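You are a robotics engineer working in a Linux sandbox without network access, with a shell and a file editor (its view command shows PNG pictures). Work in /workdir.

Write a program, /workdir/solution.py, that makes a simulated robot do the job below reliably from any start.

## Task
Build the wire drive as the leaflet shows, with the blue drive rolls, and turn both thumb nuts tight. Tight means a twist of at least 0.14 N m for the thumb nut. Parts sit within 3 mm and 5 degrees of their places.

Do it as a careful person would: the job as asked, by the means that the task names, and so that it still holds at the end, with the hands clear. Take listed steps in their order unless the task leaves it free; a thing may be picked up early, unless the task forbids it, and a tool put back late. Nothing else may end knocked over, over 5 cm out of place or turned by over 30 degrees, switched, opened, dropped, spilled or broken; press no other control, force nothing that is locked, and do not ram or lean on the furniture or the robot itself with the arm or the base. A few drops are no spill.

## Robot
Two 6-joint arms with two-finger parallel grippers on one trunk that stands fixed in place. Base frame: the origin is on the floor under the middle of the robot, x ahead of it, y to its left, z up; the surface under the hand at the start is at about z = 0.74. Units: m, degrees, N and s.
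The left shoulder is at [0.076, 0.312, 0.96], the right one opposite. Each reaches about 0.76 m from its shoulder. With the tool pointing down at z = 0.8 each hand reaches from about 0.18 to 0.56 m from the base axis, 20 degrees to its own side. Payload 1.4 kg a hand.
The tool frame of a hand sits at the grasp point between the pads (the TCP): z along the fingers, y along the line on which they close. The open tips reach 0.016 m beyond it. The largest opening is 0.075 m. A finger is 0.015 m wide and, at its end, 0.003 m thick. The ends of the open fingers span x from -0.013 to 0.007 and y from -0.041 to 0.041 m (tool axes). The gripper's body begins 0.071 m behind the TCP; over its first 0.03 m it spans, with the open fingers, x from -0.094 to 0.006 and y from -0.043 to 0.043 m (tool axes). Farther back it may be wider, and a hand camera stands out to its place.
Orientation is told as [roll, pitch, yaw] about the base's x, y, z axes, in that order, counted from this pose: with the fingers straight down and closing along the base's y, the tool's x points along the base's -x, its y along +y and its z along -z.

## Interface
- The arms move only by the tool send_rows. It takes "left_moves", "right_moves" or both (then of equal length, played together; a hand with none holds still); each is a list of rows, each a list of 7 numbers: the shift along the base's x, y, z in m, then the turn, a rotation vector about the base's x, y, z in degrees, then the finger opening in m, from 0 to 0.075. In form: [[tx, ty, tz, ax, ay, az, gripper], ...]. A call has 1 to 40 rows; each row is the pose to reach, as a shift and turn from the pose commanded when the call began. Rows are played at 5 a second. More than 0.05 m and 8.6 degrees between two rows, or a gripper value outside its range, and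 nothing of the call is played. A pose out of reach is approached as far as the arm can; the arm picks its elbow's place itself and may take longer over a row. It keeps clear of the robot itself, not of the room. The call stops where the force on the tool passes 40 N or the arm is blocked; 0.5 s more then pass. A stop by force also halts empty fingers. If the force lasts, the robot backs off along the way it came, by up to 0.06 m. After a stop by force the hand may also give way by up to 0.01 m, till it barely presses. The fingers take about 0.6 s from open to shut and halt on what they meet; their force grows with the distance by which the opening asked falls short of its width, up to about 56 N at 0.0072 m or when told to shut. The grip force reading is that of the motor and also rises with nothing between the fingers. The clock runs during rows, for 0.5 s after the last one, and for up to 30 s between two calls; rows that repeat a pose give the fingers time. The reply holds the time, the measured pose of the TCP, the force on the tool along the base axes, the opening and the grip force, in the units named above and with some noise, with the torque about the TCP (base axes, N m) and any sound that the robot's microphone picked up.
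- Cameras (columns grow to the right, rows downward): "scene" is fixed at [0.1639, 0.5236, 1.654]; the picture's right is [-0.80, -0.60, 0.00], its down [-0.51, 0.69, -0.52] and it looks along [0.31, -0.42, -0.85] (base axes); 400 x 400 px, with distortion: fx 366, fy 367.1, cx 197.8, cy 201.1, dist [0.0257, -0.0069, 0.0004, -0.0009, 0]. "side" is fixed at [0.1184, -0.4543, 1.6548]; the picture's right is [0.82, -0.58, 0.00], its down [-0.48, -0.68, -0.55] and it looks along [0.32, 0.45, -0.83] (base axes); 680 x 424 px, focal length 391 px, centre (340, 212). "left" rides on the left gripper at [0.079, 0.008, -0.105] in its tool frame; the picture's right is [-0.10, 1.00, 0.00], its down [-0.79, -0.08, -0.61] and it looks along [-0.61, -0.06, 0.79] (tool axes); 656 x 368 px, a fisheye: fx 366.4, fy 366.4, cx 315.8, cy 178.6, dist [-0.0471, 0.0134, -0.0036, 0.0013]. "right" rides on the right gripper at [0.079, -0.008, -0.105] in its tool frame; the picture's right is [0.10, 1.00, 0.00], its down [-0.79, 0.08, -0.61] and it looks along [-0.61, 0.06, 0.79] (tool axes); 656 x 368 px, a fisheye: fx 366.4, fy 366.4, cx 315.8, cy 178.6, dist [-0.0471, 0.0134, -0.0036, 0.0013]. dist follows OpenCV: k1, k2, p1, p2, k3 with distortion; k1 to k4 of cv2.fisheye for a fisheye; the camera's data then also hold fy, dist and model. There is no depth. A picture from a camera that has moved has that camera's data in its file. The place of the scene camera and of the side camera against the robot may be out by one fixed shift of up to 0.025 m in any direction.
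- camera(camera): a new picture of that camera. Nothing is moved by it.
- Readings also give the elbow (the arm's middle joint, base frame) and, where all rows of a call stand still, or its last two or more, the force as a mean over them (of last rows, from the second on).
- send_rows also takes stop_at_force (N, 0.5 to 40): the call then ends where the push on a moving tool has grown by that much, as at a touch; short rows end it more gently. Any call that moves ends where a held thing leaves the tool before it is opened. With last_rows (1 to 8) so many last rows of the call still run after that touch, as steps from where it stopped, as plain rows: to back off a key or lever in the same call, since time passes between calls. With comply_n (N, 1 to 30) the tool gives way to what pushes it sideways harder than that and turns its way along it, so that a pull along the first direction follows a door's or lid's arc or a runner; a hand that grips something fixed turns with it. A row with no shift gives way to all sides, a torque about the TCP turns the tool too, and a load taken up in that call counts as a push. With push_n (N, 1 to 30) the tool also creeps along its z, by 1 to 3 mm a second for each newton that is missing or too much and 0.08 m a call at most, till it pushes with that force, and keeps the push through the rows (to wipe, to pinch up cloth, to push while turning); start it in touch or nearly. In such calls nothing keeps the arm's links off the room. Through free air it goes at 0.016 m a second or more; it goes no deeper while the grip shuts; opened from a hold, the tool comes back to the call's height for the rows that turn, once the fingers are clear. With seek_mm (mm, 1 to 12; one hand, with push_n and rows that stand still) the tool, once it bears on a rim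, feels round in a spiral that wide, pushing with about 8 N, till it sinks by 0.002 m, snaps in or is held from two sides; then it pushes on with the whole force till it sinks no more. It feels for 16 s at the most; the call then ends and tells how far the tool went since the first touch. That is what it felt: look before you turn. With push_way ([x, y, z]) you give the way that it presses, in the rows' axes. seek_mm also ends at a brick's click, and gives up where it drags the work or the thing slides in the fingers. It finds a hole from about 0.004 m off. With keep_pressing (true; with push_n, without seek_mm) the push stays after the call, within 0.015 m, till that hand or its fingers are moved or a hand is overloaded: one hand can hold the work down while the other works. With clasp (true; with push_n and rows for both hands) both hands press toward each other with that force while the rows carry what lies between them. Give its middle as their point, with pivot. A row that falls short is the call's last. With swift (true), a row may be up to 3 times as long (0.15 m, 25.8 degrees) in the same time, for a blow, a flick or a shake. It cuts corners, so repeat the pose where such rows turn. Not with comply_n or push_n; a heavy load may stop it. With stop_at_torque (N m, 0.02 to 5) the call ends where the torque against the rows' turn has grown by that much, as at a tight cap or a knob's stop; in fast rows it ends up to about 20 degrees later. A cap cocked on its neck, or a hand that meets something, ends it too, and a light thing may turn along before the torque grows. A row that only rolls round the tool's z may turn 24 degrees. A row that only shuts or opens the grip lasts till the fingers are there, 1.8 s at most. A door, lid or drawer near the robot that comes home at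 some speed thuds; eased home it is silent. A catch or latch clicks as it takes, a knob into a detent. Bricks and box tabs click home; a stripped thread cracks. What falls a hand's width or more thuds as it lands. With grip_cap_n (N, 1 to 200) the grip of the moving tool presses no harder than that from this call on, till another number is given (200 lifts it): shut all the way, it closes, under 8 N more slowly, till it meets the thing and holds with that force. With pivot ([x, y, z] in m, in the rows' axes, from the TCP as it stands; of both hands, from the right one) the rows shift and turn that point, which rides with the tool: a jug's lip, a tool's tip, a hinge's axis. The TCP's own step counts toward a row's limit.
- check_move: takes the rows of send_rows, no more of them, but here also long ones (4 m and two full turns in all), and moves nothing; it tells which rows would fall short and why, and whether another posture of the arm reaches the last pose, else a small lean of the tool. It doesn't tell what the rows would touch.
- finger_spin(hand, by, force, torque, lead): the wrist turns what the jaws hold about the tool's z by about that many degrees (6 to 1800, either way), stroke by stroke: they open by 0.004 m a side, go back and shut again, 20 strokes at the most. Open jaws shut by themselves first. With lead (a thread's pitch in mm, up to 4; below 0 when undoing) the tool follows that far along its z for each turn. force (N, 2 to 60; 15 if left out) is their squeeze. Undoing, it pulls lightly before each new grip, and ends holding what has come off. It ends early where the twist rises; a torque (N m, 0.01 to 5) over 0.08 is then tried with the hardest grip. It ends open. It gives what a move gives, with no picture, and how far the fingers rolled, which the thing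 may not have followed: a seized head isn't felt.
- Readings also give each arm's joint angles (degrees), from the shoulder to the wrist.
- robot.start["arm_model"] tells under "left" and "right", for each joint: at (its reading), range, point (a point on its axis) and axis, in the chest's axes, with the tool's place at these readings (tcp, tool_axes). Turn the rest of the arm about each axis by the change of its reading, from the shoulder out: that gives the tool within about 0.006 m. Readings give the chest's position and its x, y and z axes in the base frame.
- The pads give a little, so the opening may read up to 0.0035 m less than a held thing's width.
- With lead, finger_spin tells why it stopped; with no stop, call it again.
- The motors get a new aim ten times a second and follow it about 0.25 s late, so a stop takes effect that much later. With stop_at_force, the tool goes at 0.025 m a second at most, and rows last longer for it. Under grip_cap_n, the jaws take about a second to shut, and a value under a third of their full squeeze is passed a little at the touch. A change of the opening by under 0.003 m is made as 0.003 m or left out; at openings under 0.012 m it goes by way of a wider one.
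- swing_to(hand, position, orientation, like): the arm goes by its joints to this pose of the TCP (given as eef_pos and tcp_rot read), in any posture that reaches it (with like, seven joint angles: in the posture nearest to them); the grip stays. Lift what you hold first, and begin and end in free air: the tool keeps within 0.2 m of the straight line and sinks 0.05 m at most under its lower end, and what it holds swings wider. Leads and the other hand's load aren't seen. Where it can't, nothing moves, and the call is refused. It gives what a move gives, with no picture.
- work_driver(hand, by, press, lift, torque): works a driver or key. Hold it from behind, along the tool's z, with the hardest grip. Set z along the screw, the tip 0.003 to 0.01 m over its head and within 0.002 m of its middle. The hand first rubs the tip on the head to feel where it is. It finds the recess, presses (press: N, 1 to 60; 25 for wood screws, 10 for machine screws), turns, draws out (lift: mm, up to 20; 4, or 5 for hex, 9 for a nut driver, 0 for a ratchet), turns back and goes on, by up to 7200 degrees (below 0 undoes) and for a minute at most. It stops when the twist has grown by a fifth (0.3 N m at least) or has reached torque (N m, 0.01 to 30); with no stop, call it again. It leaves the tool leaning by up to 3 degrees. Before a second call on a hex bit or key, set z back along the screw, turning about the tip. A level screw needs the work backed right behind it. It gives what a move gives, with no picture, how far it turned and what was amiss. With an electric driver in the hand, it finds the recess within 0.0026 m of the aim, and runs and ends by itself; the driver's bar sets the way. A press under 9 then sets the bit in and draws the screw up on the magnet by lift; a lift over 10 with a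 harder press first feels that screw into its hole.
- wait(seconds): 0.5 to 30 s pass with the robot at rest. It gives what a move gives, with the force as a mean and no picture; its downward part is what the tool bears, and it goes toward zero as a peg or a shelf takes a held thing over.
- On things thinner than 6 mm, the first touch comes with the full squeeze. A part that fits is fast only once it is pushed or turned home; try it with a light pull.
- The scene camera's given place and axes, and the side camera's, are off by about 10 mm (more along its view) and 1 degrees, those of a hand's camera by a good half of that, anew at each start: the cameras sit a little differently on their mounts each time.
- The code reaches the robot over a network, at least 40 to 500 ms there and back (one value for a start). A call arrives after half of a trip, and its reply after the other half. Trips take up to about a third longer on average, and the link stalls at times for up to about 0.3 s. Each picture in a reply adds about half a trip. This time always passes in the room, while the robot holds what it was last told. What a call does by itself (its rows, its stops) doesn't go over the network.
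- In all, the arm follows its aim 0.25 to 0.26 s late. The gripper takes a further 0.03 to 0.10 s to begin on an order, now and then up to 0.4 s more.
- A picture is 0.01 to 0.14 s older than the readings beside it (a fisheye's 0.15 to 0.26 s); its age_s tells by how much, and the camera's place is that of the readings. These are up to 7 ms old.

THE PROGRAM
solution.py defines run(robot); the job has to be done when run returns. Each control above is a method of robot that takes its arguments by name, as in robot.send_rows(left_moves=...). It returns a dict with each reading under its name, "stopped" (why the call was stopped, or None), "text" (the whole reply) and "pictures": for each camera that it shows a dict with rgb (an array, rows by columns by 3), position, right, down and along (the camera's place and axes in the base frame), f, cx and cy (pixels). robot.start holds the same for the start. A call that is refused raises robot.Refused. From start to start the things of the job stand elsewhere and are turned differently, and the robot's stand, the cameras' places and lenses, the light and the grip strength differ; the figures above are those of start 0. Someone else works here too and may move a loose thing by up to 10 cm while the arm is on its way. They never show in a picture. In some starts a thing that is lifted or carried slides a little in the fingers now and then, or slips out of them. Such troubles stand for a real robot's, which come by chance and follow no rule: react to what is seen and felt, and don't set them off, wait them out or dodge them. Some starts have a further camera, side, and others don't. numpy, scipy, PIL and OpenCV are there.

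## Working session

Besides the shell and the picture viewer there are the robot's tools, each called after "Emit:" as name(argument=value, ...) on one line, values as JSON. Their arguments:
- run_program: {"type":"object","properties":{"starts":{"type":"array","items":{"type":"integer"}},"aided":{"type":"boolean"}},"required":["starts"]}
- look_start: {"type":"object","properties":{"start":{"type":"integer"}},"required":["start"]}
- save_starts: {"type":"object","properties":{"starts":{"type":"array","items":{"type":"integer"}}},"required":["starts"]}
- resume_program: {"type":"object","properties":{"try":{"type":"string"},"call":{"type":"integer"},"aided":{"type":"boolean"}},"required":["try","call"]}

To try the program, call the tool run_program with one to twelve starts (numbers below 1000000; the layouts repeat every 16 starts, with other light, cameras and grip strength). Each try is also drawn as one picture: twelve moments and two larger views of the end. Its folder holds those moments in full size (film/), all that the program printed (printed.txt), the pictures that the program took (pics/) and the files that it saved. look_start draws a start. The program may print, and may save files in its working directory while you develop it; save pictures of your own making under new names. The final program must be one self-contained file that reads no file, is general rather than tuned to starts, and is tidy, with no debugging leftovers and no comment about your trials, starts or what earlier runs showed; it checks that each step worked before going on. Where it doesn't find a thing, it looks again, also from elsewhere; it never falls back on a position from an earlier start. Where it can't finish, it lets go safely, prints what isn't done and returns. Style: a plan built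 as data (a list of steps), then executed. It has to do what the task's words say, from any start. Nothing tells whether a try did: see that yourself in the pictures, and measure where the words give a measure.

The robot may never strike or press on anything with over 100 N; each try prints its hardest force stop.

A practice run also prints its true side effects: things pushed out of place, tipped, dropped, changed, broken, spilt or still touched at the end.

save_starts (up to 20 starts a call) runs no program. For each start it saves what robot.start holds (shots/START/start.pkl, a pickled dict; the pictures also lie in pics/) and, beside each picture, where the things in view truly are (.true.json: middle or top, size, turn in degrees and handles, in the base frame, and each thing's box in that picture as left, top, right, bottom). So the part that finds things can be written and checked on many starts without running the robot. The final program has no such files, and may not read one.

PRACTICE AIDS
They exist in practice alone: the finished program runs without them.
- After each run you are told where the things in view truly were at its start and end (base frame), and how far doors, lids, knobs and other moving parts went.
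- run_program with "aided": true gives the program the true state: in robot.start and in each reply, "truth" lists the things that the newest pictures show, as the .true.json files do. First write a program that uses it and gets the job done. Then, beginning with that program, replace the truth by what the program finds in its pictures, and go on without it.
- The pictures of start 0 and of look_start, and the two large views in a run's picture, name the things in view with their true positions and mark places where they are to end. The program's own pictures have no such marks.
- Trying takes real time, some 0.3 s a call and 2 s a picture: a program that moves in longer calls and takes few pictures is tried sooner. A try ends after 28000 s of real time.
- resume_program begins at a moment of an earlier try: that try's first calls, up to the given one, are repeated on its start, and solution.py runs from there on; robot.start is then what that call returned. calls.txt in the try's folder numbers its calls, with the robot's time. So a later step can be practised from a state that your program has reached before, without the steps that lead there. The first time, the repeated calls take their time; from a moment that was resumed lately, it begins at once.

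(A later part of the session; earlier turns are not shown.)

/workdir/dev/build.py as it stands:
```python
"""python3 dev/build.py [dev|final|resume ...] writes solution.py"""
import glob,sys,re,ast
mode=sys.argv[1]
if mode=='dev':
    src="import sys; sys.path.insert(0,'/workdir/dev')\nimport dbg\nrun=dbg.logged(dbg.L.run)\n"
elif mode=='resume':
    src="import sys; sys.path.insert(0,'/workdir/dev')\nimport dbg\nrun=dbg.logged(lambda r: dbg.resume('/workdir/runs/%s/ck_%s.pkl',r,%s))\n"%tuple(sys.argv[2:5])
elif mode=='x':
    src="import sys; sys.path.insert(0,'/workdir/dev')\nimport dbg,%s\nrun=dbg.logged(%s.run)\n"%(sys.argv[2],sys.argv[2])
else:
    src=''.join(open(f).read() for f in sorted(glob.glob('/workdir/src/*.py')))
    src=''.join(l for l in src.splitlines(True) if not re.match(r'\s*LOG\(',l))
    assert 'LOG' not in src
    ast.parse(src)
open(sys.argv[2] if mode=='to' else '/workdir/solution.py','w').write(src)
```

```bash
cd /workdir; cat src/j_scout.py src/k_plan.py
```

```text
# ---------------------------------------------------------------- looking round

# The tool's distance from the arm's foot, its height over the table, its tilt and its turn.
LOOKOUTS = ((230, 175, -8, 0), (260, 200, 0, 80), (260, 200, 0, -80), (330, 250, 3, 0), (420, 225, 8, 0))


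def bearing(arm, point):
    x, y = point[:2] - arm.chain.base[:2]
    return math.degrees(math.atan2(y, x))


def viewpoint(target, yaw, tilt, distance):
    """The tool's pose from which its camera sees the target beside the fingers, from this far."""
    tool = pointing(yaw, tilt)
    return pose(target - apply(tool, (79 - 0.45 * distance, 0, -105 + 0.89 * distance)), tool)


def plate_in(view, guess, others=()):
    """The plate as the picture shows it, some centimetres and degrees from the guess at the most."""
    starts = [nearer(view, guess, k) @ turn("z", a) for k in (0.9, 1, 1.1) for a in (-6, 0, 6)]
    return fit([view], PLATE, search(view, PLATE, starts, 70, belief(20, 5), others, 6).place, belief(20, 5), others)


def right_way_up(view, place):
    """The middle guide's place or its reverse, whichever puts its wire hole on the darker spot."""
    def darkness(guess):
        face = math.copysign(11.85, apply(inv(guess), view.frame[:3, 3])[0])
        patch = np.dstack([np.full((11, 11), face), *np.meshgrid(np.linspace(-2.5, 2.5, 11), np.linspace(18.4, 23.4, 11))])
        light = cv2.remap(tints(view)[..., 2].copy(), view.project(apply(guess, patch)).astype(np.float32), None, cv2.INTER_LINEAR)
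        LOG("hole", light.min() - np.median(light))
        return light.min() - np.median(light)

    return min((place, place @ shift(z=34) @ turn("x", 180)), key=darkness)


class Scout:
    """Finds the plate, the leaflet and the loose things with the hands' cameras."""

    def __init__(self, bench):
        self.bench, self.views = bench, []

    def look_from(self, arm, tool):
        self.bench.travel(arm, tool, opening=75)
        self.views.append(arm.look())
        return self.views[-1]

    def survey(self, solids):
        return Survey([view.arm.placed(view) for view in self.views], self.bench.plate, solids)

    def guesses(self, pictures):
        """Where the plate may be: by each fixed camera, then by a sweep of the hands."""
        for name in ("scene", "side"):
            if name in pictures:
                yield from plate_guesses([View(pictures[name])])
        for arm, side in itertools.product(self.bench.arms, (70, 35, 0, -30)):
            self.look_from(arm, arm.polar(side * arm.outward, 280, TABLE_HEIGHT + 250, 10))
        yield from plate_guesses(self.views)

    def find_plate(self, pictures):
        """Returns the arm that saw it."""
        bench = self.bench
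        for guess in self.guesses(pictures):
            bench.plate = guess
            arm = min(bench.arms, key=lambda a: norm(guess[:3, 3] - a.chain.base))
            tilt = np.clip(math.degrees(math.atan2(norm((guess[:3, 3] - arm.chain.base)[:2]) - 200, 290)) - 27, 0, 35)
            view = self.look_from(arm, arm.polar(np.clip(bearing(arm, guess[:3, 3]), -90, 90), 280, TABLE_HEIGHT + 250, tilt))
            found = max((plate_in(view, guess @ turn("z", a)) for a in (0, 180)), key=lambda f: f.gain)
            LOG("first", found.score, found.place[:3, 3], heading(found.place), lean(found.place))
            if found.score > 0.35 and found.length > 400:
                bench.add_sight(view, found)
                return arm
        raise Trouble("the plate was not found")

    def calibrate(self, arm):
        """Looks at the plate in five postures that differ as much as they can."""
        bench, centre = self.bench, self.bench.plate[:3, 3]
        tools = [viewpoint(centre, bearing(arm, centre) + yaw, tilt, distance)
                 for yaw in range(-75, 76, 15) for tilt in (0, 10, 20, 30, 38) for distance in (230, 260, 300)]
        options = [(tool, arm.angles(tool)) for tool in tools if strain(arm, tool) < 0.5 and tool[2, 3] > centre[2] + 85]
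        chosen = sorted(options, key=lambda o: strain(arm, o[0]) + abs(o[1][5]) / 100 - o[0][2, 3] / 200)[:1]
        while 0 < len(chosen) < 5:
            chosen.append(max(options, key=lambda o: min(norm((o[1] - q) * (2, 2, 1, 1, 1, 0.5)) for _, q in chosen)))
        for tool, _ in chosen[:1] + sorted(chosen[1:], key=lambda o: o[1][5]):
            view = self.look_from(arm, tool)
            found = plate_in(view, bench.plate)
            LOG("calibrate", arm.side, found.score, untwist(inv(bench.plate) @ found.place) / DEGREES)
            if found.score > 0.38:
                bench.add_sight(view, found)

    def covered(self, arm, tool, cells):
        """Which of the points the arm's camera shows well from this pose."""
        frame = tool @ arm.mount
        seen = apply(inv(frame), cells)
        good = arm.lens.inside(arm.lens.pixels(seen), 15) & (norm(seen, axis=1) < 500) & (seen[:, 2] > 0)
        for shape, place in [(hand_shape(75), tool)] + self.bench.assembly() + self.bench.fixtures():
            good[good] = ~shape.hides(apply(inv(place), frame[:3, 3]), apply(inv(place), cells[good]), 4)
        return good

    def table_points(self):
        """The table's points round the plate that an arm can reach."""
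        cells = apply(self.bench.plate, [(x, y, TABLE + 10) for x in range(-500, 501, 20) for y in range(-260, 321, 20)])
        reach = np.min([norm((cells - arm.chain.base)[:, :2], axis=1) for arm in self.bench.arms], axis=0)
        return cells[(reach > 150) & (reach < 720)]

    def tour(self, arms, cells, enough):
        """Poses from which the arms add the most to what the pictures show of these points, in a handy order."""
        options = []
        for arm, side, (radius, height, tilt, yaw) in itertools.product(arms, range(-48, 109, 12), LOOKOUTS):
            tool = arm.polar(side * arm.outward, radius, TABLE_HEIGHT + height, tilt, yaw)
            if strain(arm, tool) < 0.85 and self.bench.room(apply(tool, hand_cloud(75))) > 15:
                options.append((arm, tool, self.covered(arm, tool, cells)))
        worth = 0.25 ** sum((self.covered(view.arm, view.tool, cells) for view in self.views), np.zeros(len(cells)))
        chosen = []
        while options and len(chosen) < 12:
            arm, tool, good = options.pop(int(np.argmax([worth @ option[2] for option in options])))
            if worth @ good < enough * len(cells):
                break
            worth[good] *= 0.25
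            chosen.append((arm, tool))
        return sorted(chosen, key=lambda c: (arms.index(c[0]), bearing(c[0], c[1][:3, 3]) * c[0].outward))

    def take_stock(self, pictures):
        """Finds the plate, learns the arms' errors against it, and finds all else that is on the table."""
        bench = self.bench
        first = self.find_plate(pictures)
        arms = sorted(bench.arms, key=lambda arm: arm is not first)
        for k, arm in enumerate(arms):
            self.calibrate(arm)
            bench.leaflet = self.survey(bench.assembly()).leaflet()
            for _, tool in (stop for stop in self.tour(arms[k:], self.table_points(), 0.02) if stop[0] is arm):
                self.look_from(arm, tool)
        bench.leaflet = self.survey(bench.assembly()).leaflet()
        survey = self.survey(bench.solids())
        bench.bare = survey.bare()
        bench.loose = [Thing(kind, bench.plate) for kind in KINDS for _ in range(kind.count)]
        for thing in bench.loose:
            thing.lost = True
        self.enter_finds(survey)
        LOG("stock", self)
        self.views = []

    def enter_finds(self, survey):
        """Gives the lost things the places that the survey finds for them; they stay lost where it is doubtful."""
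        lost = [thing for thing in self.bench.loose if thing.lost]
        shaken = [thing.kind for thing in lost if thing.shaken]
        for found in survey.things([thing.kind for thing in lost], shaken):
            thing = min((t for t in lost if t.kind is found.kind), key=lambda t: norm(t.middle - found.middle))
            lost.remove(thing)
            LOG("found", found.kind.name, found.score, found.place[:3, 3], heading(found.place), lean(found.place))
            if found.score > LIKELY or thing.place is self.bench.plate:
                thing.place, thing.lost = found.place, found.score <= LIKELY
                thing.searches *= thing.lost
                if thing.shaken and not thing.lost and (thing.fallen or thing.kind is MIDDLE_GUIDE):
                    self.examine(thing)

    def examine(self, thing):
        """Looks closely at how the thing lies, along its x if that can be done."""
        bench, options = self.bench, []
        for arm, yaw, tilt in itertools.product(bench.arms, range(0, 360, 15), (8, 20, 32)):
            tool = viewpoint(thing.middle, yaw, tilt, 205)
            eye = (tool @ arm.mount)[:3, 3]
            facing = abs(unit(eye - thing.middle) @ thing.place[:3, 0])
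            if effort(arm, tool) < math.inf:
                options.append((cost_of(bench, arm, tool, 75, None) + 20 * blindness(bench, thing, thing.place, eye) - 10 * facing, arm, tool))
        cost, arm, tool = min(options, key=lambda option: option[0], default=(math.inf, None, None))
        if cost < math.inf:
            view = self.look_from(arm, tool)
            found = self.survey(bench.solids(thing)).best_at(thing.kind, thing.middle * (1, 1, 0) + (0, 0, bench.table), True)
            LOG("examine", view, found)
            if found is not None and found.score > LIKELY:
                thing.place = right_way_up(view, found.place) if thing.kind is MIDDLE_GUIDE else found.place

    def find_lost(self, needed):
        """Looks for the lost things, first where they were last, and farther afield if no part of the needed kind is at hand."""
        bench, cells = self.bench, self.table_points()
        for reach, enough in ((130, 0.12), (260, 0.05), (2000, 0.02), (2000, 0.004)):
            short = all(thing.lost for thing in bench.loose if thing.kind is needed)
            lost = [thing for thing in bench.loose if thing.lost and (thing.searches < 2 or short and thing.kind is needed)]
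            if not lost:
                break
            near = cells[np.min([norm((cells - thing.middle)[:, :2], axis=1) for thing in lost], axis=0) < reach]
            for arm, tool in self.tour(bench.arms, near, enough) if len(near) else ():
                self.look_from(arm, tool)
            for thing in lost:
                thing.searches += 1
            if self.views:
                self.enter_finds(self.survey(bench.solids()))
        self.views = []
        if all(thing.lost for thing in bench.loose if thing.kind is needed):
            raise Trouble("no %s was found" % needed.name)

    def confirm(self, view, target):
        """Makes sure that the target and its neighbours are still where they were seen."""
        bench = self.bench
        survey = Survey([view], bench.plate, bench.assembly() + bench.fixtures())
        known = [thing for thing in bench.loose if not thing.lost]
        for thing in known:
            shown = survey.shown(0, apply(thing.place, thing.kind.shape.skin[::5]))
            if norm(thing.middle - target.middle) < 140 and shown > (0.4 if thing is target else 0.9) and len(target.failures) < 3:
                foot = thing.middle - (0, 0, thing.kind.shape.centre[2])
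                fill, _, place = survey.match(thing.kind, foot, [pose(-foot) @ thing.place])[0]
                LOG("confirm", thing.kind.name, shown, fill, (place - thing.place)[:2, 3])
                if fill < 0.2 or norm((place - thing.place)[:2, 3]) > 17:
                    found = search(view, thing.kind.shape, [thing.place], 20, thing.doubt(6, 8), bench.solids(thing))
                    LOG("confirm edges", found.score)
                    thing.lost = found.score < 0.33
        if any(thing.lost for thing in known):
            raise Trouble("something has been moved")


# ---------------------------------------------------------------- the plan, in the leaflet's order

class Step:
    """What to do with which part: its seat on the plate, and how high over the seat it first meets its pin or pocket.

    A part with a swing goes on turned by that many degrees and is then swung shut.
    """

    def __init__(self, action, label, kind, seat, entry, swing=0.0):
        self.action, self.label, self.kind, self.seat, self.entry, self.swing = action, label, kind, seat, entry, swing


PLAN = [
    Step("fit", "small gear", SMALL_GEAR, shift(*SMALL_PIN, 0), 14.5),
    Step("fit", "left large gear", LARGE_GEAR, shift(*STUDS[0], 0), 28.1),
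    Step("fit", "right large gear", LARGE_GEAR, shift(*STUDS[1], 0), 28.1),
    Step("fit", "left blue roll", BLUE_ROLL, shift(*STUDS[0], 8.3), 11.7),
    Step("fit", "right blue roll", BLUE_ROLL, shift(*STUDS[1], 8.3), 11.7),
    Step("start", "left thumb nut", NUT, shift(*STUDS[0], 20.3), 7.8),
    Step("tighten", "left thumb nut", NUT, shift(*STUDS[0], 20.3), 7.8),
    Step("start", "right thumb nut", NUT, shift(*STUDS[1], 20.3), 7.8),
    Step("tighten", "right thumb nut", NUT, shift(*STUDS[1], 20.3), 7.8),
    Step("fit", "middle guide", MIDDLE_GUIDE, shift(*MIDDLE_POCKET, -6.5), 6.5),
    Step("fit", "inlet guide", INLET_GUIDE, shift(*INLET_POCKET, -6.5), 6.5),
    Step("fit", "left pressure arm", LEFT_ARM, shift(*ARM_PINS[0], 0), 28.9, -5.0),
    Step("fit", "right pressure arm", RIGHT_ARM, shift(*ARM_PINS[1], 0), 28.9, 5.0),
    Step("fit", "left tensioner", TENSIONER, shift(*SIDE_PINS[0], 0), 21.0),
    Step("fit", "right tensioner", TENSIONER, shift(*SIDE_PINS[1], 0), 21.0),
]
```

```bash
cd /workdir; cat src/l_job.py
```

```text
# ---------------------------------------------------------------- doing the job

PITCH = 1.25
TRIES = 10
# The search for a pin or pocket, outward and sideways: to and fro, once round, and back to the middle.
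SWEEP = [(out, 0) for out in np.r_[-3:4.1:0.7, 3:-2.1:-1]]
SWEEP += [(-2.5 * math.cos(a), 2.5 * math.sin(a)) for a in np.arange(13) * 0.6] + [(0, 1.2)] + [(0, 0)] * 5


def zigzag(count, size=1.3):
    return np.r_[size * (-1.0) ** np.arange(count - 4), 0.9, -0.7, 0, 0]


def offset(goal, place):
    """Shifts (mm) and turns (degrees) of the place against the goal."""
    return untwist(inv(goal) @ place) / DEGREES


class Load:
    """A thing in the fingers: held is its pose in the tool as last seen, expected where the pads should have it."""

    def __init__(self, thing, grip, held):
        self.thing, self.grip, self.kind = thing, grip, thing.kind
        closing = math.degrees(math.atan2(-held[1, 0], held[1, 1]))
        self.contact = pose((*self.kind.hold, grip.floor + 3), turn("z", 90 * round(closing / 90) if self.kind.flat else closing))
        now = held @ self.contact
        squared = pose(now[:3, 3] * (1, 0, 1), rot(cross(now[:3, 1], np.array([0, 1.0, 0]))) @ now[:3, :3])
        self.held = self.expected = squared @ inv(self.contact)

    def firmness(self, slack=1.0):
        """How well the pads fix the thing; slack widens it for sliding and pivoting between them."""
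        axes = self.contact[:3, :3].T
        change = np.block([[axes, axes @ cross(self.contact[:3, 3], np.eye(3))], [np.zeros((3, 3)), axes]])
        return change.T @ belief((1.2 * slack, 0.4, 1.2 * slack), (0.6, 0.8 * slack, 0.3 if self.kind.flat else 5)) @ change

    def slides(self):
        """Poses in the tool to which the thing may have slid."""
        moves = [shift(x, 0, z) for x in (-4, 0, 4) for z in (0, -4, -8)] + [turn("y", a) for a in (-20, -10, 10, 20)]
        return [self.held @ self.contact @ move @ inv(self.contact) for move in moves]


class Job:
    """Carries out the steps of the plan; plate is the plate's place as the working hand last saw it."""

    def __init__(self, robot):
        self.bench = Bench([Arm(robot, side, robot.start) for side in ("left", "right")])
        self.scout = Scout(self.bench)
        self.arm, self.plate = self.bench.arms[0], None

    @property
    def load(self):
        return self.arm.load

    # ---- taking and letting go

    def spot(self, view, thing, reach):
        """Takes the thing's place from the picture, searching within reach pixels if it isn't just where it was."""
        kind, others = thing.kind, self.bench.solids(thing)
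        found = fit([view], kind.shape, thing.place, thing.doubt(1.5, 2), others)
        if reach > 20 or found.score < 0.35:
            yaws = np.arange(4) * kind.period / 4 if kind.round and kind.period else (0,)
            wider = search(view, kind.shape, [thing.place @ turn("z", a) for a in yaws], reach, thing.doubt(6, 8), others)
            found = max(found, wider, key=lambda f: f.gain)
        LOG("spot", view, found, thing, reach)
        if found.score < 0.22:
            thing.lost = True
            raise Trouble("the %s is not where it was seen" % kind.name)
        thing.place = found.place if thing.fallen else upright(found.place)

    def take(self, way, gap, from_mat=True):
        bench, arm, thing, grip, planned = self.bench, way.arm, way.thing, way.grip, way.thing.place

        def grasp(rise=0.0):
            place = pose(thing.place[:3, 3], planned) if thing.kind.round else thing.place
            return arm.drawn_in(shift(z=rise) @ place @ grip.tool)

        lowest, highest = thing.kind.levels(planned)
        self.arm, above = arm, max(highest + 16, lowest + 36) - apply(planned @ grip.tool, ((7, 0, TIP), (-3, 0, TIP)))[:, 2].min()
        thing.failures.append((arm, grasp()))
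        bench.travel(arm, grasp(above), opening=grip.width + gap)
        view = arm.look()
        if from_mat:
            self.scout.confirm(view, thing)
        self.spot(view, thing, 30)
        if from_mat and cost_of(bench, arm, grasp(), grip.width + gap, thing) == math.inf:
            raise Trouble("the %s needs another grip" % thing.kind.name)
        thing.shaken = True
        arm.settle(grasp(above - 3), grasp())
        for _ in range(4):
            self.spot(arm.look(), thing, 16)
            miss = offset(grasp(), arm.tool)[:3]
            LOG("at grasp", miss)
            if np.all(np.abs(miss) < (2.0, 2.3, 1.7)):
                break
            if miss[2] < -6:
                arm.settle(arm.drawn_in(shift(z=above - 5) @ arm.aim), grasp(above - 5), grasp(above - 5), grasp())
            else:
                arm.settle(grasp(5), pose(0.5 * (arm.aim - arm.tool)[:3, 3]) @ grasp())
        arm.grip(0, grip_cap_n=200)
        LOG("closed", arm.opening, grip.width)
        if not -4 < arm.opening - grip.width < 2:
            thing.lost = True
            self.let_go(grip.width + gap)
            raise Trouble("the fingers did not get the %s" % thing.kind.name)
        arm.load, thing.failures = Load(thing, grip, inv(arm.tool) @ thing.place), []
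        bench.loose.remove(thing)

    def let_go(self, opening):
        arm, self.arm.load = self.arm, None
        arm.play([arm.tool] * 3)
        arm.grip(opening)
        arm.go(arm.drawn_in(shift(z=15) @ arm.aim), arm.drawn_in(shift(z=38) @ arm.aim), step=8)

    def held_place(self):
        if self.arm.opening < self.load.grip.width - 5:
            raise Trouble("the %s slipped from the fingers" % self.load.kind.name)
        return self.arm.tool @ self.load.held

    def tool_for(self, place, rise=0.0):
        return self.arm.drawn_in(shift(z=rise) @ place @ inv(self.load.held))

    def locate(self, view, covers=()):
        """Takes the plate's place from the picture. If that is far from the one expected, the arm's errors are fitted anew."""
        bench = self.bench
        others = bench.assembly()[1:] + list(covers)
        found = fit([view], PLATE, bench.plate, belief(1.5, 0.3), others)
        self.plate = found.place
        if found.score < 0.42:
            wider = plate_in(view, bench.plate, others)
            LOG("locate", found.score, wider.score, wider.length, offset(bench.plate, wider.place))
            if wider.score > max(1.3 * found.score, 0.33) and wider.length > 300:
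                seen = inv(view.frame) @ wider.place
                bench.add_sight(view, wider)
                self.plate = view.arm.placed(view).frame @ seen

    def sight(self):
        """Looks where the held thing sits in the fingers, and where the plate lies from here."""
        self.held_place()
        view, load, shape = self.arm.look(), self.load, self.load.kind.shape
        self.locate(view, [(shape, view.tool @ load.held)])
        others = self.bench.assembly(self.plate)
        held = fit([view], shape, view.tool @ load.held, load.firmness(), others, view.tool @ load.expected)
        slid = max((fit([view], shape, view.tool @ start, load.firmness(4), others) for start in load.slides()), key=lambda f: f.gain)
        LOG("sight", view, held, slid, self)
        if slid.score > max(1.3 * held.score, 0.3):
            held, load.expected = slid, inv(view.tool) @ slid.place
        load.held = inv(view.tool) @ held.place
        LOG("plate", view, self)
        return view

    def height_over(self, goal):
        """Looks how high the held thing is over this pose on the plate; infinite if it is beside it.

        A picture hardly tells distance, so most of what the thing seems to be too near or too far is taken back.
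        """
        eye, place = self.sight().frame[:3, 3], self.held_place()
        way, miss = unit(place[:3, 3] - eye), (place - self.plate @ goal)[:3, 3]
        height = miss[2] - way[2] * (miss[:2] @ way[:2]) / (way[:2] @ way[:2] + 0.3)
        LOG("height", height, miss)
        return height if norm(miss[:2]) < 6 else math.inf

    def lower(self, goal, force, wiggle=0.0):
        """Lowers the held thing to the goal and presses it down."""
        count = math.ceil(max(offset(goal, self.held_place())[2], 5) / 2.5)
        start, end = pose(((self.arm.tool - self.arm.aim)[:3, 3]) * (0, 0, 1)) @ self.arm.aim, self.tool_for(goal)
        tools = [between(start, end, (k + 1) / count) for k in range(count)]
        tools += [self.tool_for(goal @ turn("z", wiggle * a)) for a in (0, 0) + (0.5, 1, 0.3, -0.3, -1, -0.5) * bool(wiggle) + (0,) * 6]
        self.arm.play(tools, zigzag(len(tools)), presses=np.minimum(np.arange(len(tools)) / 3 + 0.5, force))
        LOG("lower", offset(goal, self.held_place()))

    def set_down(self, place, gap):
        """Sets the held thing on the mat. If it leans a little, it drops onto its foot."""
        bench, thing, width = self.bench, self.load.thing, self.load.grip.width
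        bench.travel(self.arm, self.tool_for(place, 30))
        self.sight()
        self.arm.settle(self.tool_for(place, 8), step=6)
        self.lower(place, 1.3)
        thing.lost = lean(place) > 1
        thing.place = self.held_place() if thing.lost else pose((*self.held_place()[:2, 3], place[2, 3]), upright(self.held_place()))
        bench.loose.append(thing)
        self.let_go(width + gap)

    def fetch(self, step):
        """Takes up a part for this step. Returns the pose on the plate in which it is to go on."""
        bench = self.bench
        for relay in (True, False, False, False):
            self.scout.find_lost(step.kind)
            things = [thing for thing in bench.loose if thing.kind is step.kind and not thing.lost]
            for gap in (PICKING_GAP, TIGHT_GAP):
                if way := best_way(bench, things, bench.plate @ step.seat @ turn("z", step.swing), relay, gap):
                    break
            else:
                for thing in things:
                    thing.lost = True
                break
            LOG("way", step.label, way)
            self.take(way, gap)
            end = way.end @ turn("z", heading(way.grip.tool @ self.load.held) * step.kind.round)
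            if way.final:
                return inv(bench.plate) @ end
            self.set_down(end, gap)
        raise Trouble("no arm can bring the %s" % step.label)

    # ---- putting parts on

    def feel(self, goal, entry, aim):
        """Lands the thing near its pin or pocket and slides it about, pressing ever harder. Returns where it ends."""
        frame, flat = turn("z", bearing(self.arm, goal[:3, 3]))[:3, :3], self.load.kind.flat

        def tool(spot, up, k=0):
            wiggle = np.radians([1.5 * math.sin(0.85 * k), 1.5 * math.sin(0.6 * k), 2.5 * math.sin(1.3 * k)]) * flat
            return self.tool_for(pose(frame @ (*(aim + spot), entry + up)) @ goal @ pose(axes=rot(wiggle)))

        self.arm.settle(tool(SWEEP[0], 4), step=6)
        LOG("felt from", frame.T @ (self.held_place() - goal)[:3, 3])
        tools = [tool(SWEEP[0], up) for up in (2, 0, -1)] + [tool(spot, -1, k * any(spot)) for k, spot in enumerate(SWEEP)]
        presses = np.interp(range(len(tools)), (1, 3, 19, 33), (0, 1, 1.1, 4.5 if flat else 2.2))
        self.arm.play(tools, zigzag(len(tools)), presses=presses)
        LOG("felt to", aim[1], entry, frame.T @ (self.held_place() - goal)[:3, 3])
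        return (frame.T @ (self.held_place() - goal)[:3, 3])[:2]

    def landings(self, step, goal):
        """Lands the held thing on its pin or pocket again and again, aiming against the way it drifts."""
        bench, clear = self.bench, max(step.entry, STUD_TOP - goal[2, 3] if step.kind is BLUE_ROLL else 0)
        bench.travel(self.arm, self.tool_for(bench.plate @ goal, clear + 16))
        self.sight()
        drift = np.zeros(2)
        for aside in (0, 0, 0, -1, 1, 0, -2, 2):
            self.arm.settle(self.tool_for(self.plate @ goal, clear + 8), step=6)
            self.sight()
            end = self.feel(self.plate @ goal, step.entry, (0, aside) - drift)
            drift = np.clip(drift + 0.4 * (end - (0, aside)), -2.5, 2.5)
            yield

    def push_home(self, step, goal):
        """Presses the held thing down to its seat, swings it shut and lets it go."""
        self.lower(self.plate @ goal, 1.6)
        seat = goal if step.kind.round else step.seat @ turn("z", -step.swing / 8)
        if step.swing:
            self.lower(self.plate @ seat, 0.7)
        for force in (2.5, 4.0, 0):
            height = self.height_over(seat)
            if not (force and 1.8 < height < math.inf):
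                break
            self.lower(self.plate @ seat, force, 9.0 if step.kind.round else 2.0)
        if height > step.entry - 2.8:
            raise Trouble("the %s did not go down" % step.label)
        self.bench.fitted[step.label] = Thing(step.kind, seat)
        self.let_go(self.load.grip.width + PLACING_GAP)

    def inspect(self, step, view):
        """Measures the fitted part in the picture. Returns its pose on the plate."""
        bench, thing = self.bench, self.bench.fitted[step.label]
        self.locate(view)
        seat = self.plate @ pose(step.seat[:3, 3], thing.place)
        yaws = np.arange(3) * step.kind.period / 3 if step.kind.round else (0, -8, 8)
        starts = [seat @ turn("z", a) for a in sorted(set(yaws))] + [seat @ shift(z=z) for z in (3.5, 7, 11)]
        found = max((fit([view], step.kind.shape, start, belief((0.7, 0.7, 3), (1, 1, 5)), bench.assembly(self.plate, thing)) for start in starts),
                    key=lambda f: f.score)
        LOG("inspect", view, found, step, self)
        if found.score < 0.22:
            self.unfit(step, seat).lost = True
            raise Trouble("the %s is not on the plate" % step.label)
        return inv(self.plate) @ found.place

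    def unfit(self, step, place):
        """Counts a fitted part among the loose ones again."""
        thing = self.bench.fitted.pop(step.label)
        thing.place, thing.shaken = upright(place), True
        self.bench.loose.append(thing)
        return thing

    def check(self, step):
        """Looks whether the part sits right, and seats it again if not."""
        for allowed in (2.0, 2.4, 2.8, 2.8):
            place = self.inspect(step, self.arm.look())
            miss = offset(step.seat, place)
            yaw = 0.0 if step.kind.round else miss[5] + step.swing / 6
            if abs(miss[2]) < allowed and abs(yaw) < allowed * (1.0 if step.swing else 1.4):
                self.bench.fitted[step.label].place = step.seat @ turn("z", heading(place))
                return
            thing = self.unfit(step, self.plate @ place)
            options = holds(self.bench, thing, thing.place, PLACING_GAP)
            if not options:
                break
            self.take(Way(*options[0], thing, thing.place), TIGHT_GAP, from_mat=False)
            self.sight()
            self.push_home(step, step.seat @ turn("z", heading(inv(self.plate) @ self.held_place())))
        raise Trouble("the %s does not sit right" % step.label)

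    def fit(self, step):
        if step.label not in self.bench.fitted:
            goal = self.fetch(step)
            if not any(self.height_over(goal) < step.entry - 3 for _ in self.landings(step, goal)):
                raise Trouble("the %s did not go in" % step.label)
            self.push_home(step, goal)
        self.check(step)

    # ---- the thumb nuts

    def start(self, step):
        """Turns the nut onto its stud till a light pull doesn't lift it off."""
        goal = self.fetch(step) @ turn("z", START_TURN)
        yaws = np.r_[np.linspace(0, -2 * START_TURN, 11), np.full(9, -2 * START_TURN)]
        presses = np.r_[np.full(12, 2.2), 1, 0, -1, -2, np.full(4, -2.8)]
        for _ in self.landings(step, goal):
            self.arm.play([self.tool_for(self.plate @ goal @ turn("z", a), step.entry) for a in yaws], zigzag(len(yaws)), presses=presses)
            if self.height_over(goal) < step.entry + 3:
                self.bench.fitted[step.label] = Thing(NUT, shift(z=step.entry) @ step.seat)
                self.let_go(self.load.grip.width + 9)
                return
        raise Trouble("the thread did not take the %s" % step.label)

    def tighten(self, step):
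        if step.label not in self.bench.fitted:
            self.start(step)
        bench, wrench = self.bench, min((Wrench(arm, self.bench.plate @ step.seat) for arm in self.bench.arms), key=lambda w: w.cost)
        self.arm = wrench.arm
        bench.travel(self.arm, wrench.at(0, 38), opening=wrench.opening)
        height = offset(step.seat, self.inspect(step, self.arm.look()))[2]
        wrench.centre = (self.plate @ step.seat)[:3, 3]
        self.arm.settle(wrench.at(0, 26), wrench.at(0, -1), step=4)
        tight = wrench.run_down(height / PITCH * 360)
        self.let_go(wrench.opening)
        height = offset(step.seat, self.inspect(step, self.arm.look()))[2]
        if not tight or height > 2.2:
            raise Trouble("the %s is not tight yet" % step.label)
        bench.fitted[step.label].place = step.seat

    # ---- the whole job

    def recover(self):
        """After trouble: sets down what the hand holds, or notes that it is gone."""
        bench, arm, load = self.bench, self.arm, self.load
        if load is not None and arm.opening > load.grip.width - 5:
            rests = [load.kind.tipped(load.grip.tool[:3, 1] * math.radians(a)) for a in (0, math.copysign(90, load.grip.tilt))]
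            for rest in rests:
                places = sorted((place @ rest for place in free_places(bench, load.thing)),
                                key=lambda place: effort(arm, place @ inv(load.held)) + norm((place - arm.tool)[:2, 3]) / 300)
                for place in places[:30]:
                    if cost_of(bench, arm, self.tool_for(place), load.grip.width + PICKING_GAP, None) < math.inf:
                        return self.set_down(place, PICKING_GAP)
            raise Trouble("there is no room to set down the %s" % load.kind.name)
        if load is not None:
            load.thing.place, load.thing.lost, arm.load = upright(arm.tool @ load.held), True, None
            bench.loose.append(load.thing)

    def carry_out(self, step):
        for _ in range(TRIES):
            try:
                self.recover()
                return getattr(self, step.action)(step)
            except Trouble as trouble:
                print("%s %s: %s" % (step.action, step.label, trouble))
        raise Trouble("gave up after %d tries" % TRIES)

    def withdraw(self):
        """Lets go of whatever is held and takes both hands away."""
        for action in [self.recover] + [functools.partial(self.bench.move, arm, arm.home) for arm in self.bench.arms]:
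            try:
                action()
            except Trouble as trouble:
                print("While clearing the hands: %s" % trouble)


class Wrench:
    """Turns a thumb nut stroke by stroke. With the tool tilted like this, the wrist stays over the stud."""

    GRIP = Grip(NUT, 0, 16, NUT.floors[0])

    def __init__(self, arm, seat):
        self.arm, self.centre, self.opening = arm, seat[:3, 3], self.GRIP.width + 9
        self.facing = bearing(arm, self.centre)
        self.sweep = max((a for a in range(0, 81, 5) if all(strain(arm, self.at(b, 0)) < 0.7 for b in (0, -a, a))), default=0)
        self.cost = effort(arm, self.at(0, 0)) - self.sweep / 10

    def at(self, yaw, height):
        return pose(self.centre + (0, 0, height), turn("z", self.facing + yaw)) @ self.GRIP.tool

    @property
    def yaw(self):
        return heading(self.arm.tool @ inv(self.at(0, 0)))

    def stroke(self, end, size, height, **options):
        yaws = np.linspace(self.yaw, end, math.ceil(abs(end - self.yaw) / size) + 1)[1:]
        return self.arm.play([self.arm.aim] + [self.at(a, height) for a in (*yaws, end, end, end)], (1.5, -1.1, 0), **options)

    def turn_back(self, end):
        self.arm.play([self.arm.tool] * 2)
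        if not self.stroke(end, 18, -1, opening=self.opening, swift=True):
            raise Trouble("the open fingers were stopped at the nut")

    def run_down(self, left):
        """Turns the nut on with a light grip, slowly over the last of the degrees left. Tells whether it got tight."""
        while left > -700:
            self.turn_back(self.sweep)
            far = left > 500
            free = self.stroke(-self.sweep, 16 if far else 7.5, -2, opening=0, grip_cap_n=24, stop_at_torque=0.15, swift=far)
            left -= max(self.sweep - self.yaw, 20)
            LOG("stroke", left, self.yaw, free, self.arm.opening, self.arm.moment, self.arm.tool[:3, 3] - self.at(self.yaw, 0)[:3, 3])
            if (not free or left < -300) and left < 700 and self.pull_tight():
                return True
        return False

    def pull_tight(self):
        """Turns on with the full grip till the wrist lags behind and its torque is well over what is asked."""
        arm, held_up = self.arm, 0
        self.turn_back(min(self.sweep, 30))
        arm.grip(0, grip_cap_n=200)
        for yaw in np.arange(self.yaw - 3, -min(self.sweep, 40), -2.5):
            if not arm.play([self.at(yaw, -2)] * 2) or arm.opening < self.GRIP.width - 4:
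                break
            LOG("tight", self.yaw - yaw, arm.moment)
            lag, torque = self.yaw - yaw, arm.moment[2]
            held_up += lag > 3.0 and torque > 0.38
            if held_up == 5 or lag > 3.6 and torque > 0.52:
                return True
        return False


def run(robot):
    job, left = Job(robot), list(PLAN)
    try:
        job.scout.take_stock(robot.start["pictures"])
        while left:
            job.carry_out(left[0])
            LOG("done", left[0], job)
            left.pop(0)
    except (Trouble, robot.Refused) as trouble:
        print("Stopped: %s" % trouble)
    job.withdraw()
    print("Not done: " + ", ".join("%s %s" % (step.action, step.label) for step in left) if left else "The wire drive is built.")
```

```bash
cd /workdir; cat dev/dbg.py; cat dev/t_fall.py; cat dev/t_way.py | head -40; python3 dev/build.py dev
```

```text
from t_way import *
import lib as L, contextlib, traceback
N=[0];CALLS=[0];NOW=[0];T0=time.time();JOB=[None]
def fmt(x): return ('%.2f'%x) if isinstance(x,(float,np.floating)) else str(x)
def d6(a,b): return untwist(inv(a)@b)/DEGREES
def snap(view,items,tag):
    N[0]+=1;cv2.imwrite('s%03d_%s.jpg'%(CALLS[0],tag),draw(view,items,2))
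TRUTH=[None];START=[int(os.getcwd().split('start')[-1]) if 'start' in os.getcwd() else 0];PT=[]
def against_truth(J,v):
    if not TRUTH[0]: return ''
    if not PT: PT.append(plate_of(START[0]))
    k=J.load.kind;s=k.shape.skin;c=(s.min(0)+s.max(0))/2
    if k is TENSIONER: c=np.array([0,29.2,12])
    M=PT[0]@inv(J.plate);e=apply(M@v.tool@J.load.held,c)
    ts=[t for t in TRUTH[0] if NAMES.get(t['name']) is k and 'centre' in t]
    if not ts: return 'no truth'
    t=min(ts,key=lambda t:norm(np.array(t['centre'])*1000-e));d=e-np.array(t['centre'])*1000
    w=unit(e-apply(M,v.frame[:3,3]));side=unit(cross(np.array([0,0,1.]),w))
    return 'ERR los,side,up %s tilt %s'%(np.array([d@w,d@side,d@cross(w,side)]).round(1),t.get('tilt'))
def LOG(tag,*a):
    T='[%d %.0fs]'%(CALLS[0],NOW[0])
    if tag=='spot':
        v,f,th,reach=a;print(T,'spot',th.kind.name,reach,fmt(f.score),d6(th.place,f.place));snap(v,[(th.kind.shape,f.place)],'spot')
    elif tag=='sight':
        v,h,s,J=a;print(T,'sight',fmt(h.score),d6(v.tool@J.load.held,h.place),'slid',fmt(s.score),*(['SLID',d6(v.tool@J.load.held,s.place)] if s.score>max(1.3*h.score,0.3) else []),end=' ')
    elif tag=='plate':
        v,J=a;print('plate',d6(J.bench.plate,J.plate)[:3],against_truth(J,v));snap(v,[(J.load.kind.shape,v.tool@J.load.held)]+J.bench.assembly(J.plate),'sight')
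    elif tag=='inspect':
        v,f,st,J=a;print(T,'INSPECT',st.label,fmt(f.score),d6(J.plate@st.seat,f.place));snap(v,[(st.kind.shape,f.place)]+J.bench.assembly(J.plate,J.bench.fitted[st.label]),'check')
    elif tag=='rest':
        if len(a)>2: print(T,'rest',*a)
    elif tag=='examine':
        v,f=a
        if f: print(T,'examine',f.kind.name,fmt(f.score),f.place[:3,3],fmt(lean(f.place)));snap(v,[(f.kind.shape,f.place)],'examine')
    elif tag=='way':
        l,w=a;print(T,'WAY',l,w.thing.place[:2,3].round(),w.arm.side,fmt(w.cost),'tilt',w.grip.tilt,'closing',w.grip.closing,w.grip.floor,'' if w.final else 'RELAY %s lean %.0f>%.0f'%(w.end[:2,3].round(),lean(w.thing.place),lean(w.end)))
    elif tag=='stock':
        B=a[0].bench;print(T,'STOCK',len(a[0].views),'views; plate',B.plate[:3,3],fmt(heading(B.plate)),'leaflet',B.leaflet[:3,3],fmt(heading(B.leaflet)),'bare',len(B.bare),'lost',[t.kind.name for t in B.loose if t.lost],'res',np.array([untwist(s@inv(m.true(ang,m.errors))@B.plate)/DEGREES for m,ang,s,w in B.sights]).std(0))
    elif tag=='done':
        st,J=a;i=PLAN.index(st);print(T,'DONE',i,st.action,st.label,'real %.0f cpu %.0f'%(time.time()-T0,time.process_time()));save(J,i)
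    else: print(T,tag,*map(fmt,a))
L.LOG=LOG
class Counting:
    def __init__(s,r): s._r=r
    def __getattr__(s,n):
        x=getattr(s._r,n)
        if n in('start','Refused'): return x
        def f(**k):
            CALLS[0]+=1;o=x(**k);NOW[0]=o.get('time_s',NOW[0]);TRUTH[0]=o.get('truth')
            if o.get('stopped') or any(w in o['text'] for w in ('out of reach','ound','click','thud','crack')): print('   !!',CALLS[0],n,o.get('stopped'),[l for l in o['text'].split('\n') if not l.startswith(('left','right','chest','time','stopped'))])
            return o
        return f
def _named():
    d={n:o for n,o in vars(L).items() if isinstance(o,(Kind,Shape))}
    return d
def save(job,tag):
    ids={id(o):n for n,o in _named().items()}
    class P(pickle.Pickler):
        def persistent_id(s,o): return 'robot' if isinstance(o,Counting) else ids.get(id(o))
    for a in job.bench.arms: a.reply={k:v for k,v in a.reply.items() if k!='pictures'};a.lens._tensor=a.lens._maps=None
    with open('ck_%s.pkl'%tag,'wb') as f: P(f).dump((job,CALLS[0]))
def load(path,robot):
    nm=_named()
    class U(pickle.Unpickler):
        def persistent_load(s,n): return robot if n=='robot' else nm[n]
    job,CALLS[0]=U(open(path,'rb')).load();return job
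def logged(f):
    def run(robot):
        with open('out.txt','w',buffering=1) as o, contextlib.redirect_stdout(o):
            try: f(Counting(robot))
            except Exception: traceback.print_exc(file=o)
    return run
def resume(path,robot,upto=99):
    job=load(path,robot);k=int(path.split('ck_')[-1][:-4])
    try:
        for st in PLAN[k+1:upto]: job.carry_out(st);LOG('done',st,job)
    except Trouble as t: print('Stopped',t)
    job.withdraw()
def pics_of(run):
    """call number -> picture path without ending"""
    calls=[int(l.split()[0]) for l in open(f'/workdir/runs/{run}/calls.txt') if 'camera' in l]
    ps=sorted((p[:-4] for p in glob.glob(f'/workdir/runs/{run}/pics/*.png') if '/000_' not in p),key=lambda p:int(p.split('/')[-1].split('_')[0]))
    return dict(zip(calls[len(calls)-len(ps):],ps))
from t_way import *
import lib as L
L.LOG=lambda *a:None
rng=np.random.default_rng(int(sys.argv[1]));N=int(sys.argv[2])
for k in [eval(x) for x in sys.argv[3:]]:
  for down in FALLS[k]:
    out=[];t0=time.time()
    for i in range(N):
        s=rng.integers(16);B=bench_of(s);th=[t for t in B.loose if t.kind is k][0]
        n=[st.kind for st in PLAN].index(k)
        for st in PLAN[:n]:
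            if st.action!='tighten': B.loose.remove([t for t in B.loose if t.kind is st.kind][0]);B.fitted[st.label]=Thing(st.kind,st.seat)
        p0=th.middle*(1,1,0)+(0,0,740)
        while True:
            p=p0+np.r_[rng.normal(0,20,2),0]+unit((B.plate[:3,3]-p0)*(1,1,0))*rng.uniform(0,80)
            th.place=pose(p)@turn('z',rng.uniform(0,15))@k.poses(down)[rng.integers(24)]
            if B.room(apply(th.place,k.shape.skin)+(0,0,2),th)>0: break
        w=None
        for gap in (14,9):
            w=best_way(B,[th],B.plate@PLAN[n].seat,True,gap)
            if w: break
        out.append('NONE(%d %.0f,%.0f)'%(s,*p[:2]) if w is None else '%.1f[t%d f%.0f l%.0f%s]'%(w.cost,w.grip.tilt,w.grip.floor,lean(w.end),'g'*(gap==9)))
    print(k.name,down,'%.1fs'%((time.time()-t0)/N),' '.join(out),flush=True)
from t_plan import *
def leaflet_of(s):
    for k in (s%16,s%16+32):
        for f in glob.glob(f'/workdir/shots/{k}/pics/*.true.json'):
            for t in json.load(open(f))['things']:
                if t['name']=='leaflet':
                    T=pose(np.array(t['centre'])*1000,turn('z',t['yaw']))@shift(0,-96+7,0);T[2,3]=740;return T
def things_of(s):
    out={}
    for k in (s%16,s%16+32):
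        for t in truth_of(k): out.setdefault(tuple(t.place[:2,3].round()),t)
    P=plate_of(s)
    for t in out.values():
        if t.kind in(BLUE_ROLL,YELLOW_ROLL): t.kind=YELLOW_ROLL if min(norm(apply(P,(x,y,-50))-t.place[:3,3]) for x,y in ((265,-40),(190,35)))<3 else BLUE_ROLL
    return list(out.values())
def bench_of(s):
    d=startpkl(s);B=Bench([Arm(None,n,d) for n in ('left','right')]);B.plate=plate_of(s);B.loose=things_of(s);B.leaflet=leaflet_of(s)
    B.bare=apply(B.plate,[(x,y,TABLE) for x in range(-280,281,40) for y in range(-160,161,40)]);return B
if __name__=='__main__':
  for s in map(int,sys.argv[1:]):
    B=bench_of(s);t0=time.time();out=[]
    for st in PLAN:
        if st.action=='tighten': continue
        k=st.kind;o=''
        for relay in (True,False):
            w=best_way(B,[t for t in B.loose if t.kind is k],B.plate@st.seat@turn('z',st.swing),relay)
            if w is None: o+='NONE';break
            o+='%s%d:%.0f>%.0f(%.1f) '%(w.arm.side[0],w.grip.tilt,w.arm.angles(w.thing.place@w.grip.tool)[2],w.arm.angles(w.end@w.grip.tool)[2],w.cost)
            if w.final: B.loose.remove(w.thing);break
            w.thing.place=w.end
        B.fitted[st.label]=Thing(k,st.seat);out.append(''.join(x[0] for x in st.label.split()).upper()+' '+o)
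    print(s,'%.0fs'%(time.time()-t0),'| '.join(out))
```

Emit:
run_program(starts=[109,103])

```text
start 109: the program ran to its end; ended at 1717 s after 742 calls; force stops 0; side effects: none; picture: runs/045_start109/film.png
truly, at the start (base frame, m): small gear middle [0.348, 0.1, 0.749], turned -65.0 degrees; large gear middle [0.392, 0.266, 0.75], turned -116.0 degrees; drive roll middle [0.393, -0.082, 0.746], turned -59.0 degrees; left-hand pressure arm middle [0.59, 0.384, 0.761], turned -55.0 degrees; tensioner middle [0.573, -0.065, 0.752], turned -81.0 degrees; large gear middle [0.485, 0.405, 0.75], turned -87.0 degrees; drive roll middle [0.549, -0.303, 0.746], turned -101.0 degrees; right-hand pressure arm middle [0.606, 0.237, 0.761], turned -119.0 degrees; tensioner middle [0.754, -0.217, 0.752], turned -99.0 degrees; middle wire guide middle [0.416, 0.145, 0.757], turned -77.0 degrees; inlet guide middle [0.478, 0.304, 0.757], turned -83.0 degrees; thumb nut middle [0.621, -0.138, 0.747], turned -77.0 degrees; thumb nut middle [0.338, -0.249, 0.747], turned -77.0 degrees; drive roll middle [0.463, -0.215, 0.746], turned -90.0 degrees; drive roll middle [0.538, -0.14, 0.746], turned -90.0 degrees
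truly, at the end (base frame, m): small gear middle [0.469, 0.05, 0.799], turned -40.0 degrees; large gear middle [0.482, 0.081, 0.8], turned -170.0 degrees; drive roll middle [0.482, 0.082, 0.804], turned 87.0 degrees; left-hand pressure arm middle [0.531, 0.091, 0.811], turned -89.0 degrees; tensioner middle [0.551, -0.02, 0.802], turned -90.0 degrees; large gear middle [0.483, 0.019, 0.8], turned -141.0 degrees; drive roll middle [0.483, 0.018, 0.804], turned 136.0 degrees; right-hand pressure arm middle [0.531, 0.008, 0.811], turned -91.0 degrees; tensioner middle [0.551, 0.12, 0.802], turned -90.0 degrees; middle wire guide middle [0.503, 0.05, 0.801], turned 90.0 degrees; inlet guide middle [0.503, 0.119, 0.801], turned -90.0 degrees; thumb nut middle [0.483, 0.019, 0.818], turned -36.0 degrees; thumb nut middle [0.483, 0.081, 0.818], turned -52.0 degrees; drive roll middle [0.463, -0.215, 0.746], turned -90.0 degrees

start 103: the program ran to its end; ended at 1441 s after 616 calls; force stops 1, the hardest at 40 N; side effects: none; picture: runs/045_start103/film.png
truly, at the start (base frame, m): small gear middle [0.339, 0.107, 0.749], turned -107.0 degrees; large gear middle [0.373, 0.215, 0.75], turned -77.0 degrees; drive roll middle [0.376, -0.128, 0.746], turned -123.0 degrees; left-hand pressure arm middle [0.63, 0.424, 0.761], turned -86.0 degrees; tensioner middle [0.645, -0.131, 0.752], turned -91.0 degrees; large gear middle [0.462, 0.374, 0.75], turned -87.0 degrees; drive roll middle [0.533, -0.338, 0.746], turned -84.0 degrees; right-hand pressure arm middle [0.661, 0.169, 0.761], turned -79.0 degrees; tensioner middle [0.694, -0.255, 0.752], turned -115.0 degrees; middle wire guide middle [0.525, 0.2, 0.757], turned -106.0 degrees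; inlet guide middle [0.42, 0.277, 0.757], turned -90.0 degrees; thumb nut middle [0.517, -0.194, 0.747], turned -116.0 degrees; thumb nut middle [0.337, -0.28, 0.747], turned -121.0 degrees; drive roll middle [0.463, -0.215, 0.746], turned -90.0 degrees
truly, at the end (base frame, m): small gear middle [0.469, 0.05, 0.799], turned -121.0 degrees; large gear middle [0.483, 0.019, 0.8], turned -128.0 degrees; drive roll middle [0.482, 0.081, 0.804], turned -28.0 degrees; left-hand pressure arm middle [0.528, 0.089, 0.811], turned -82.0 degrees; tensioner middle [0.551, 0.12, 0.802], turned -90.0 degrees; large gear middle [0.482, 0.081, 0.8], turned -149.0 degrees; drive roll middle [0.483, 0.019, 0.804], turned -6.0 degrees; right-hand pressure arm middle [0.531, 0.008, 0.811], turned -91.0 degrees; tensioner middle [0.551, -0.02, 0.802], turned -90.0 degrees; middle wire guide middle [0.503, 0.05, 0.801], turned 90.0 degrees; inlet guide middle [0.503, 0.119, 0.801], turned -89.0 degrees; thumb nut middle [0.483, 0.081, 0.818], turned -62.0 degrees; thumb nut middle [0.483, 0.019, 0.818], turned -71.0 degrees; drive roll middle [0.463, -0.215, 0.746], turned -90.0 degrees
```

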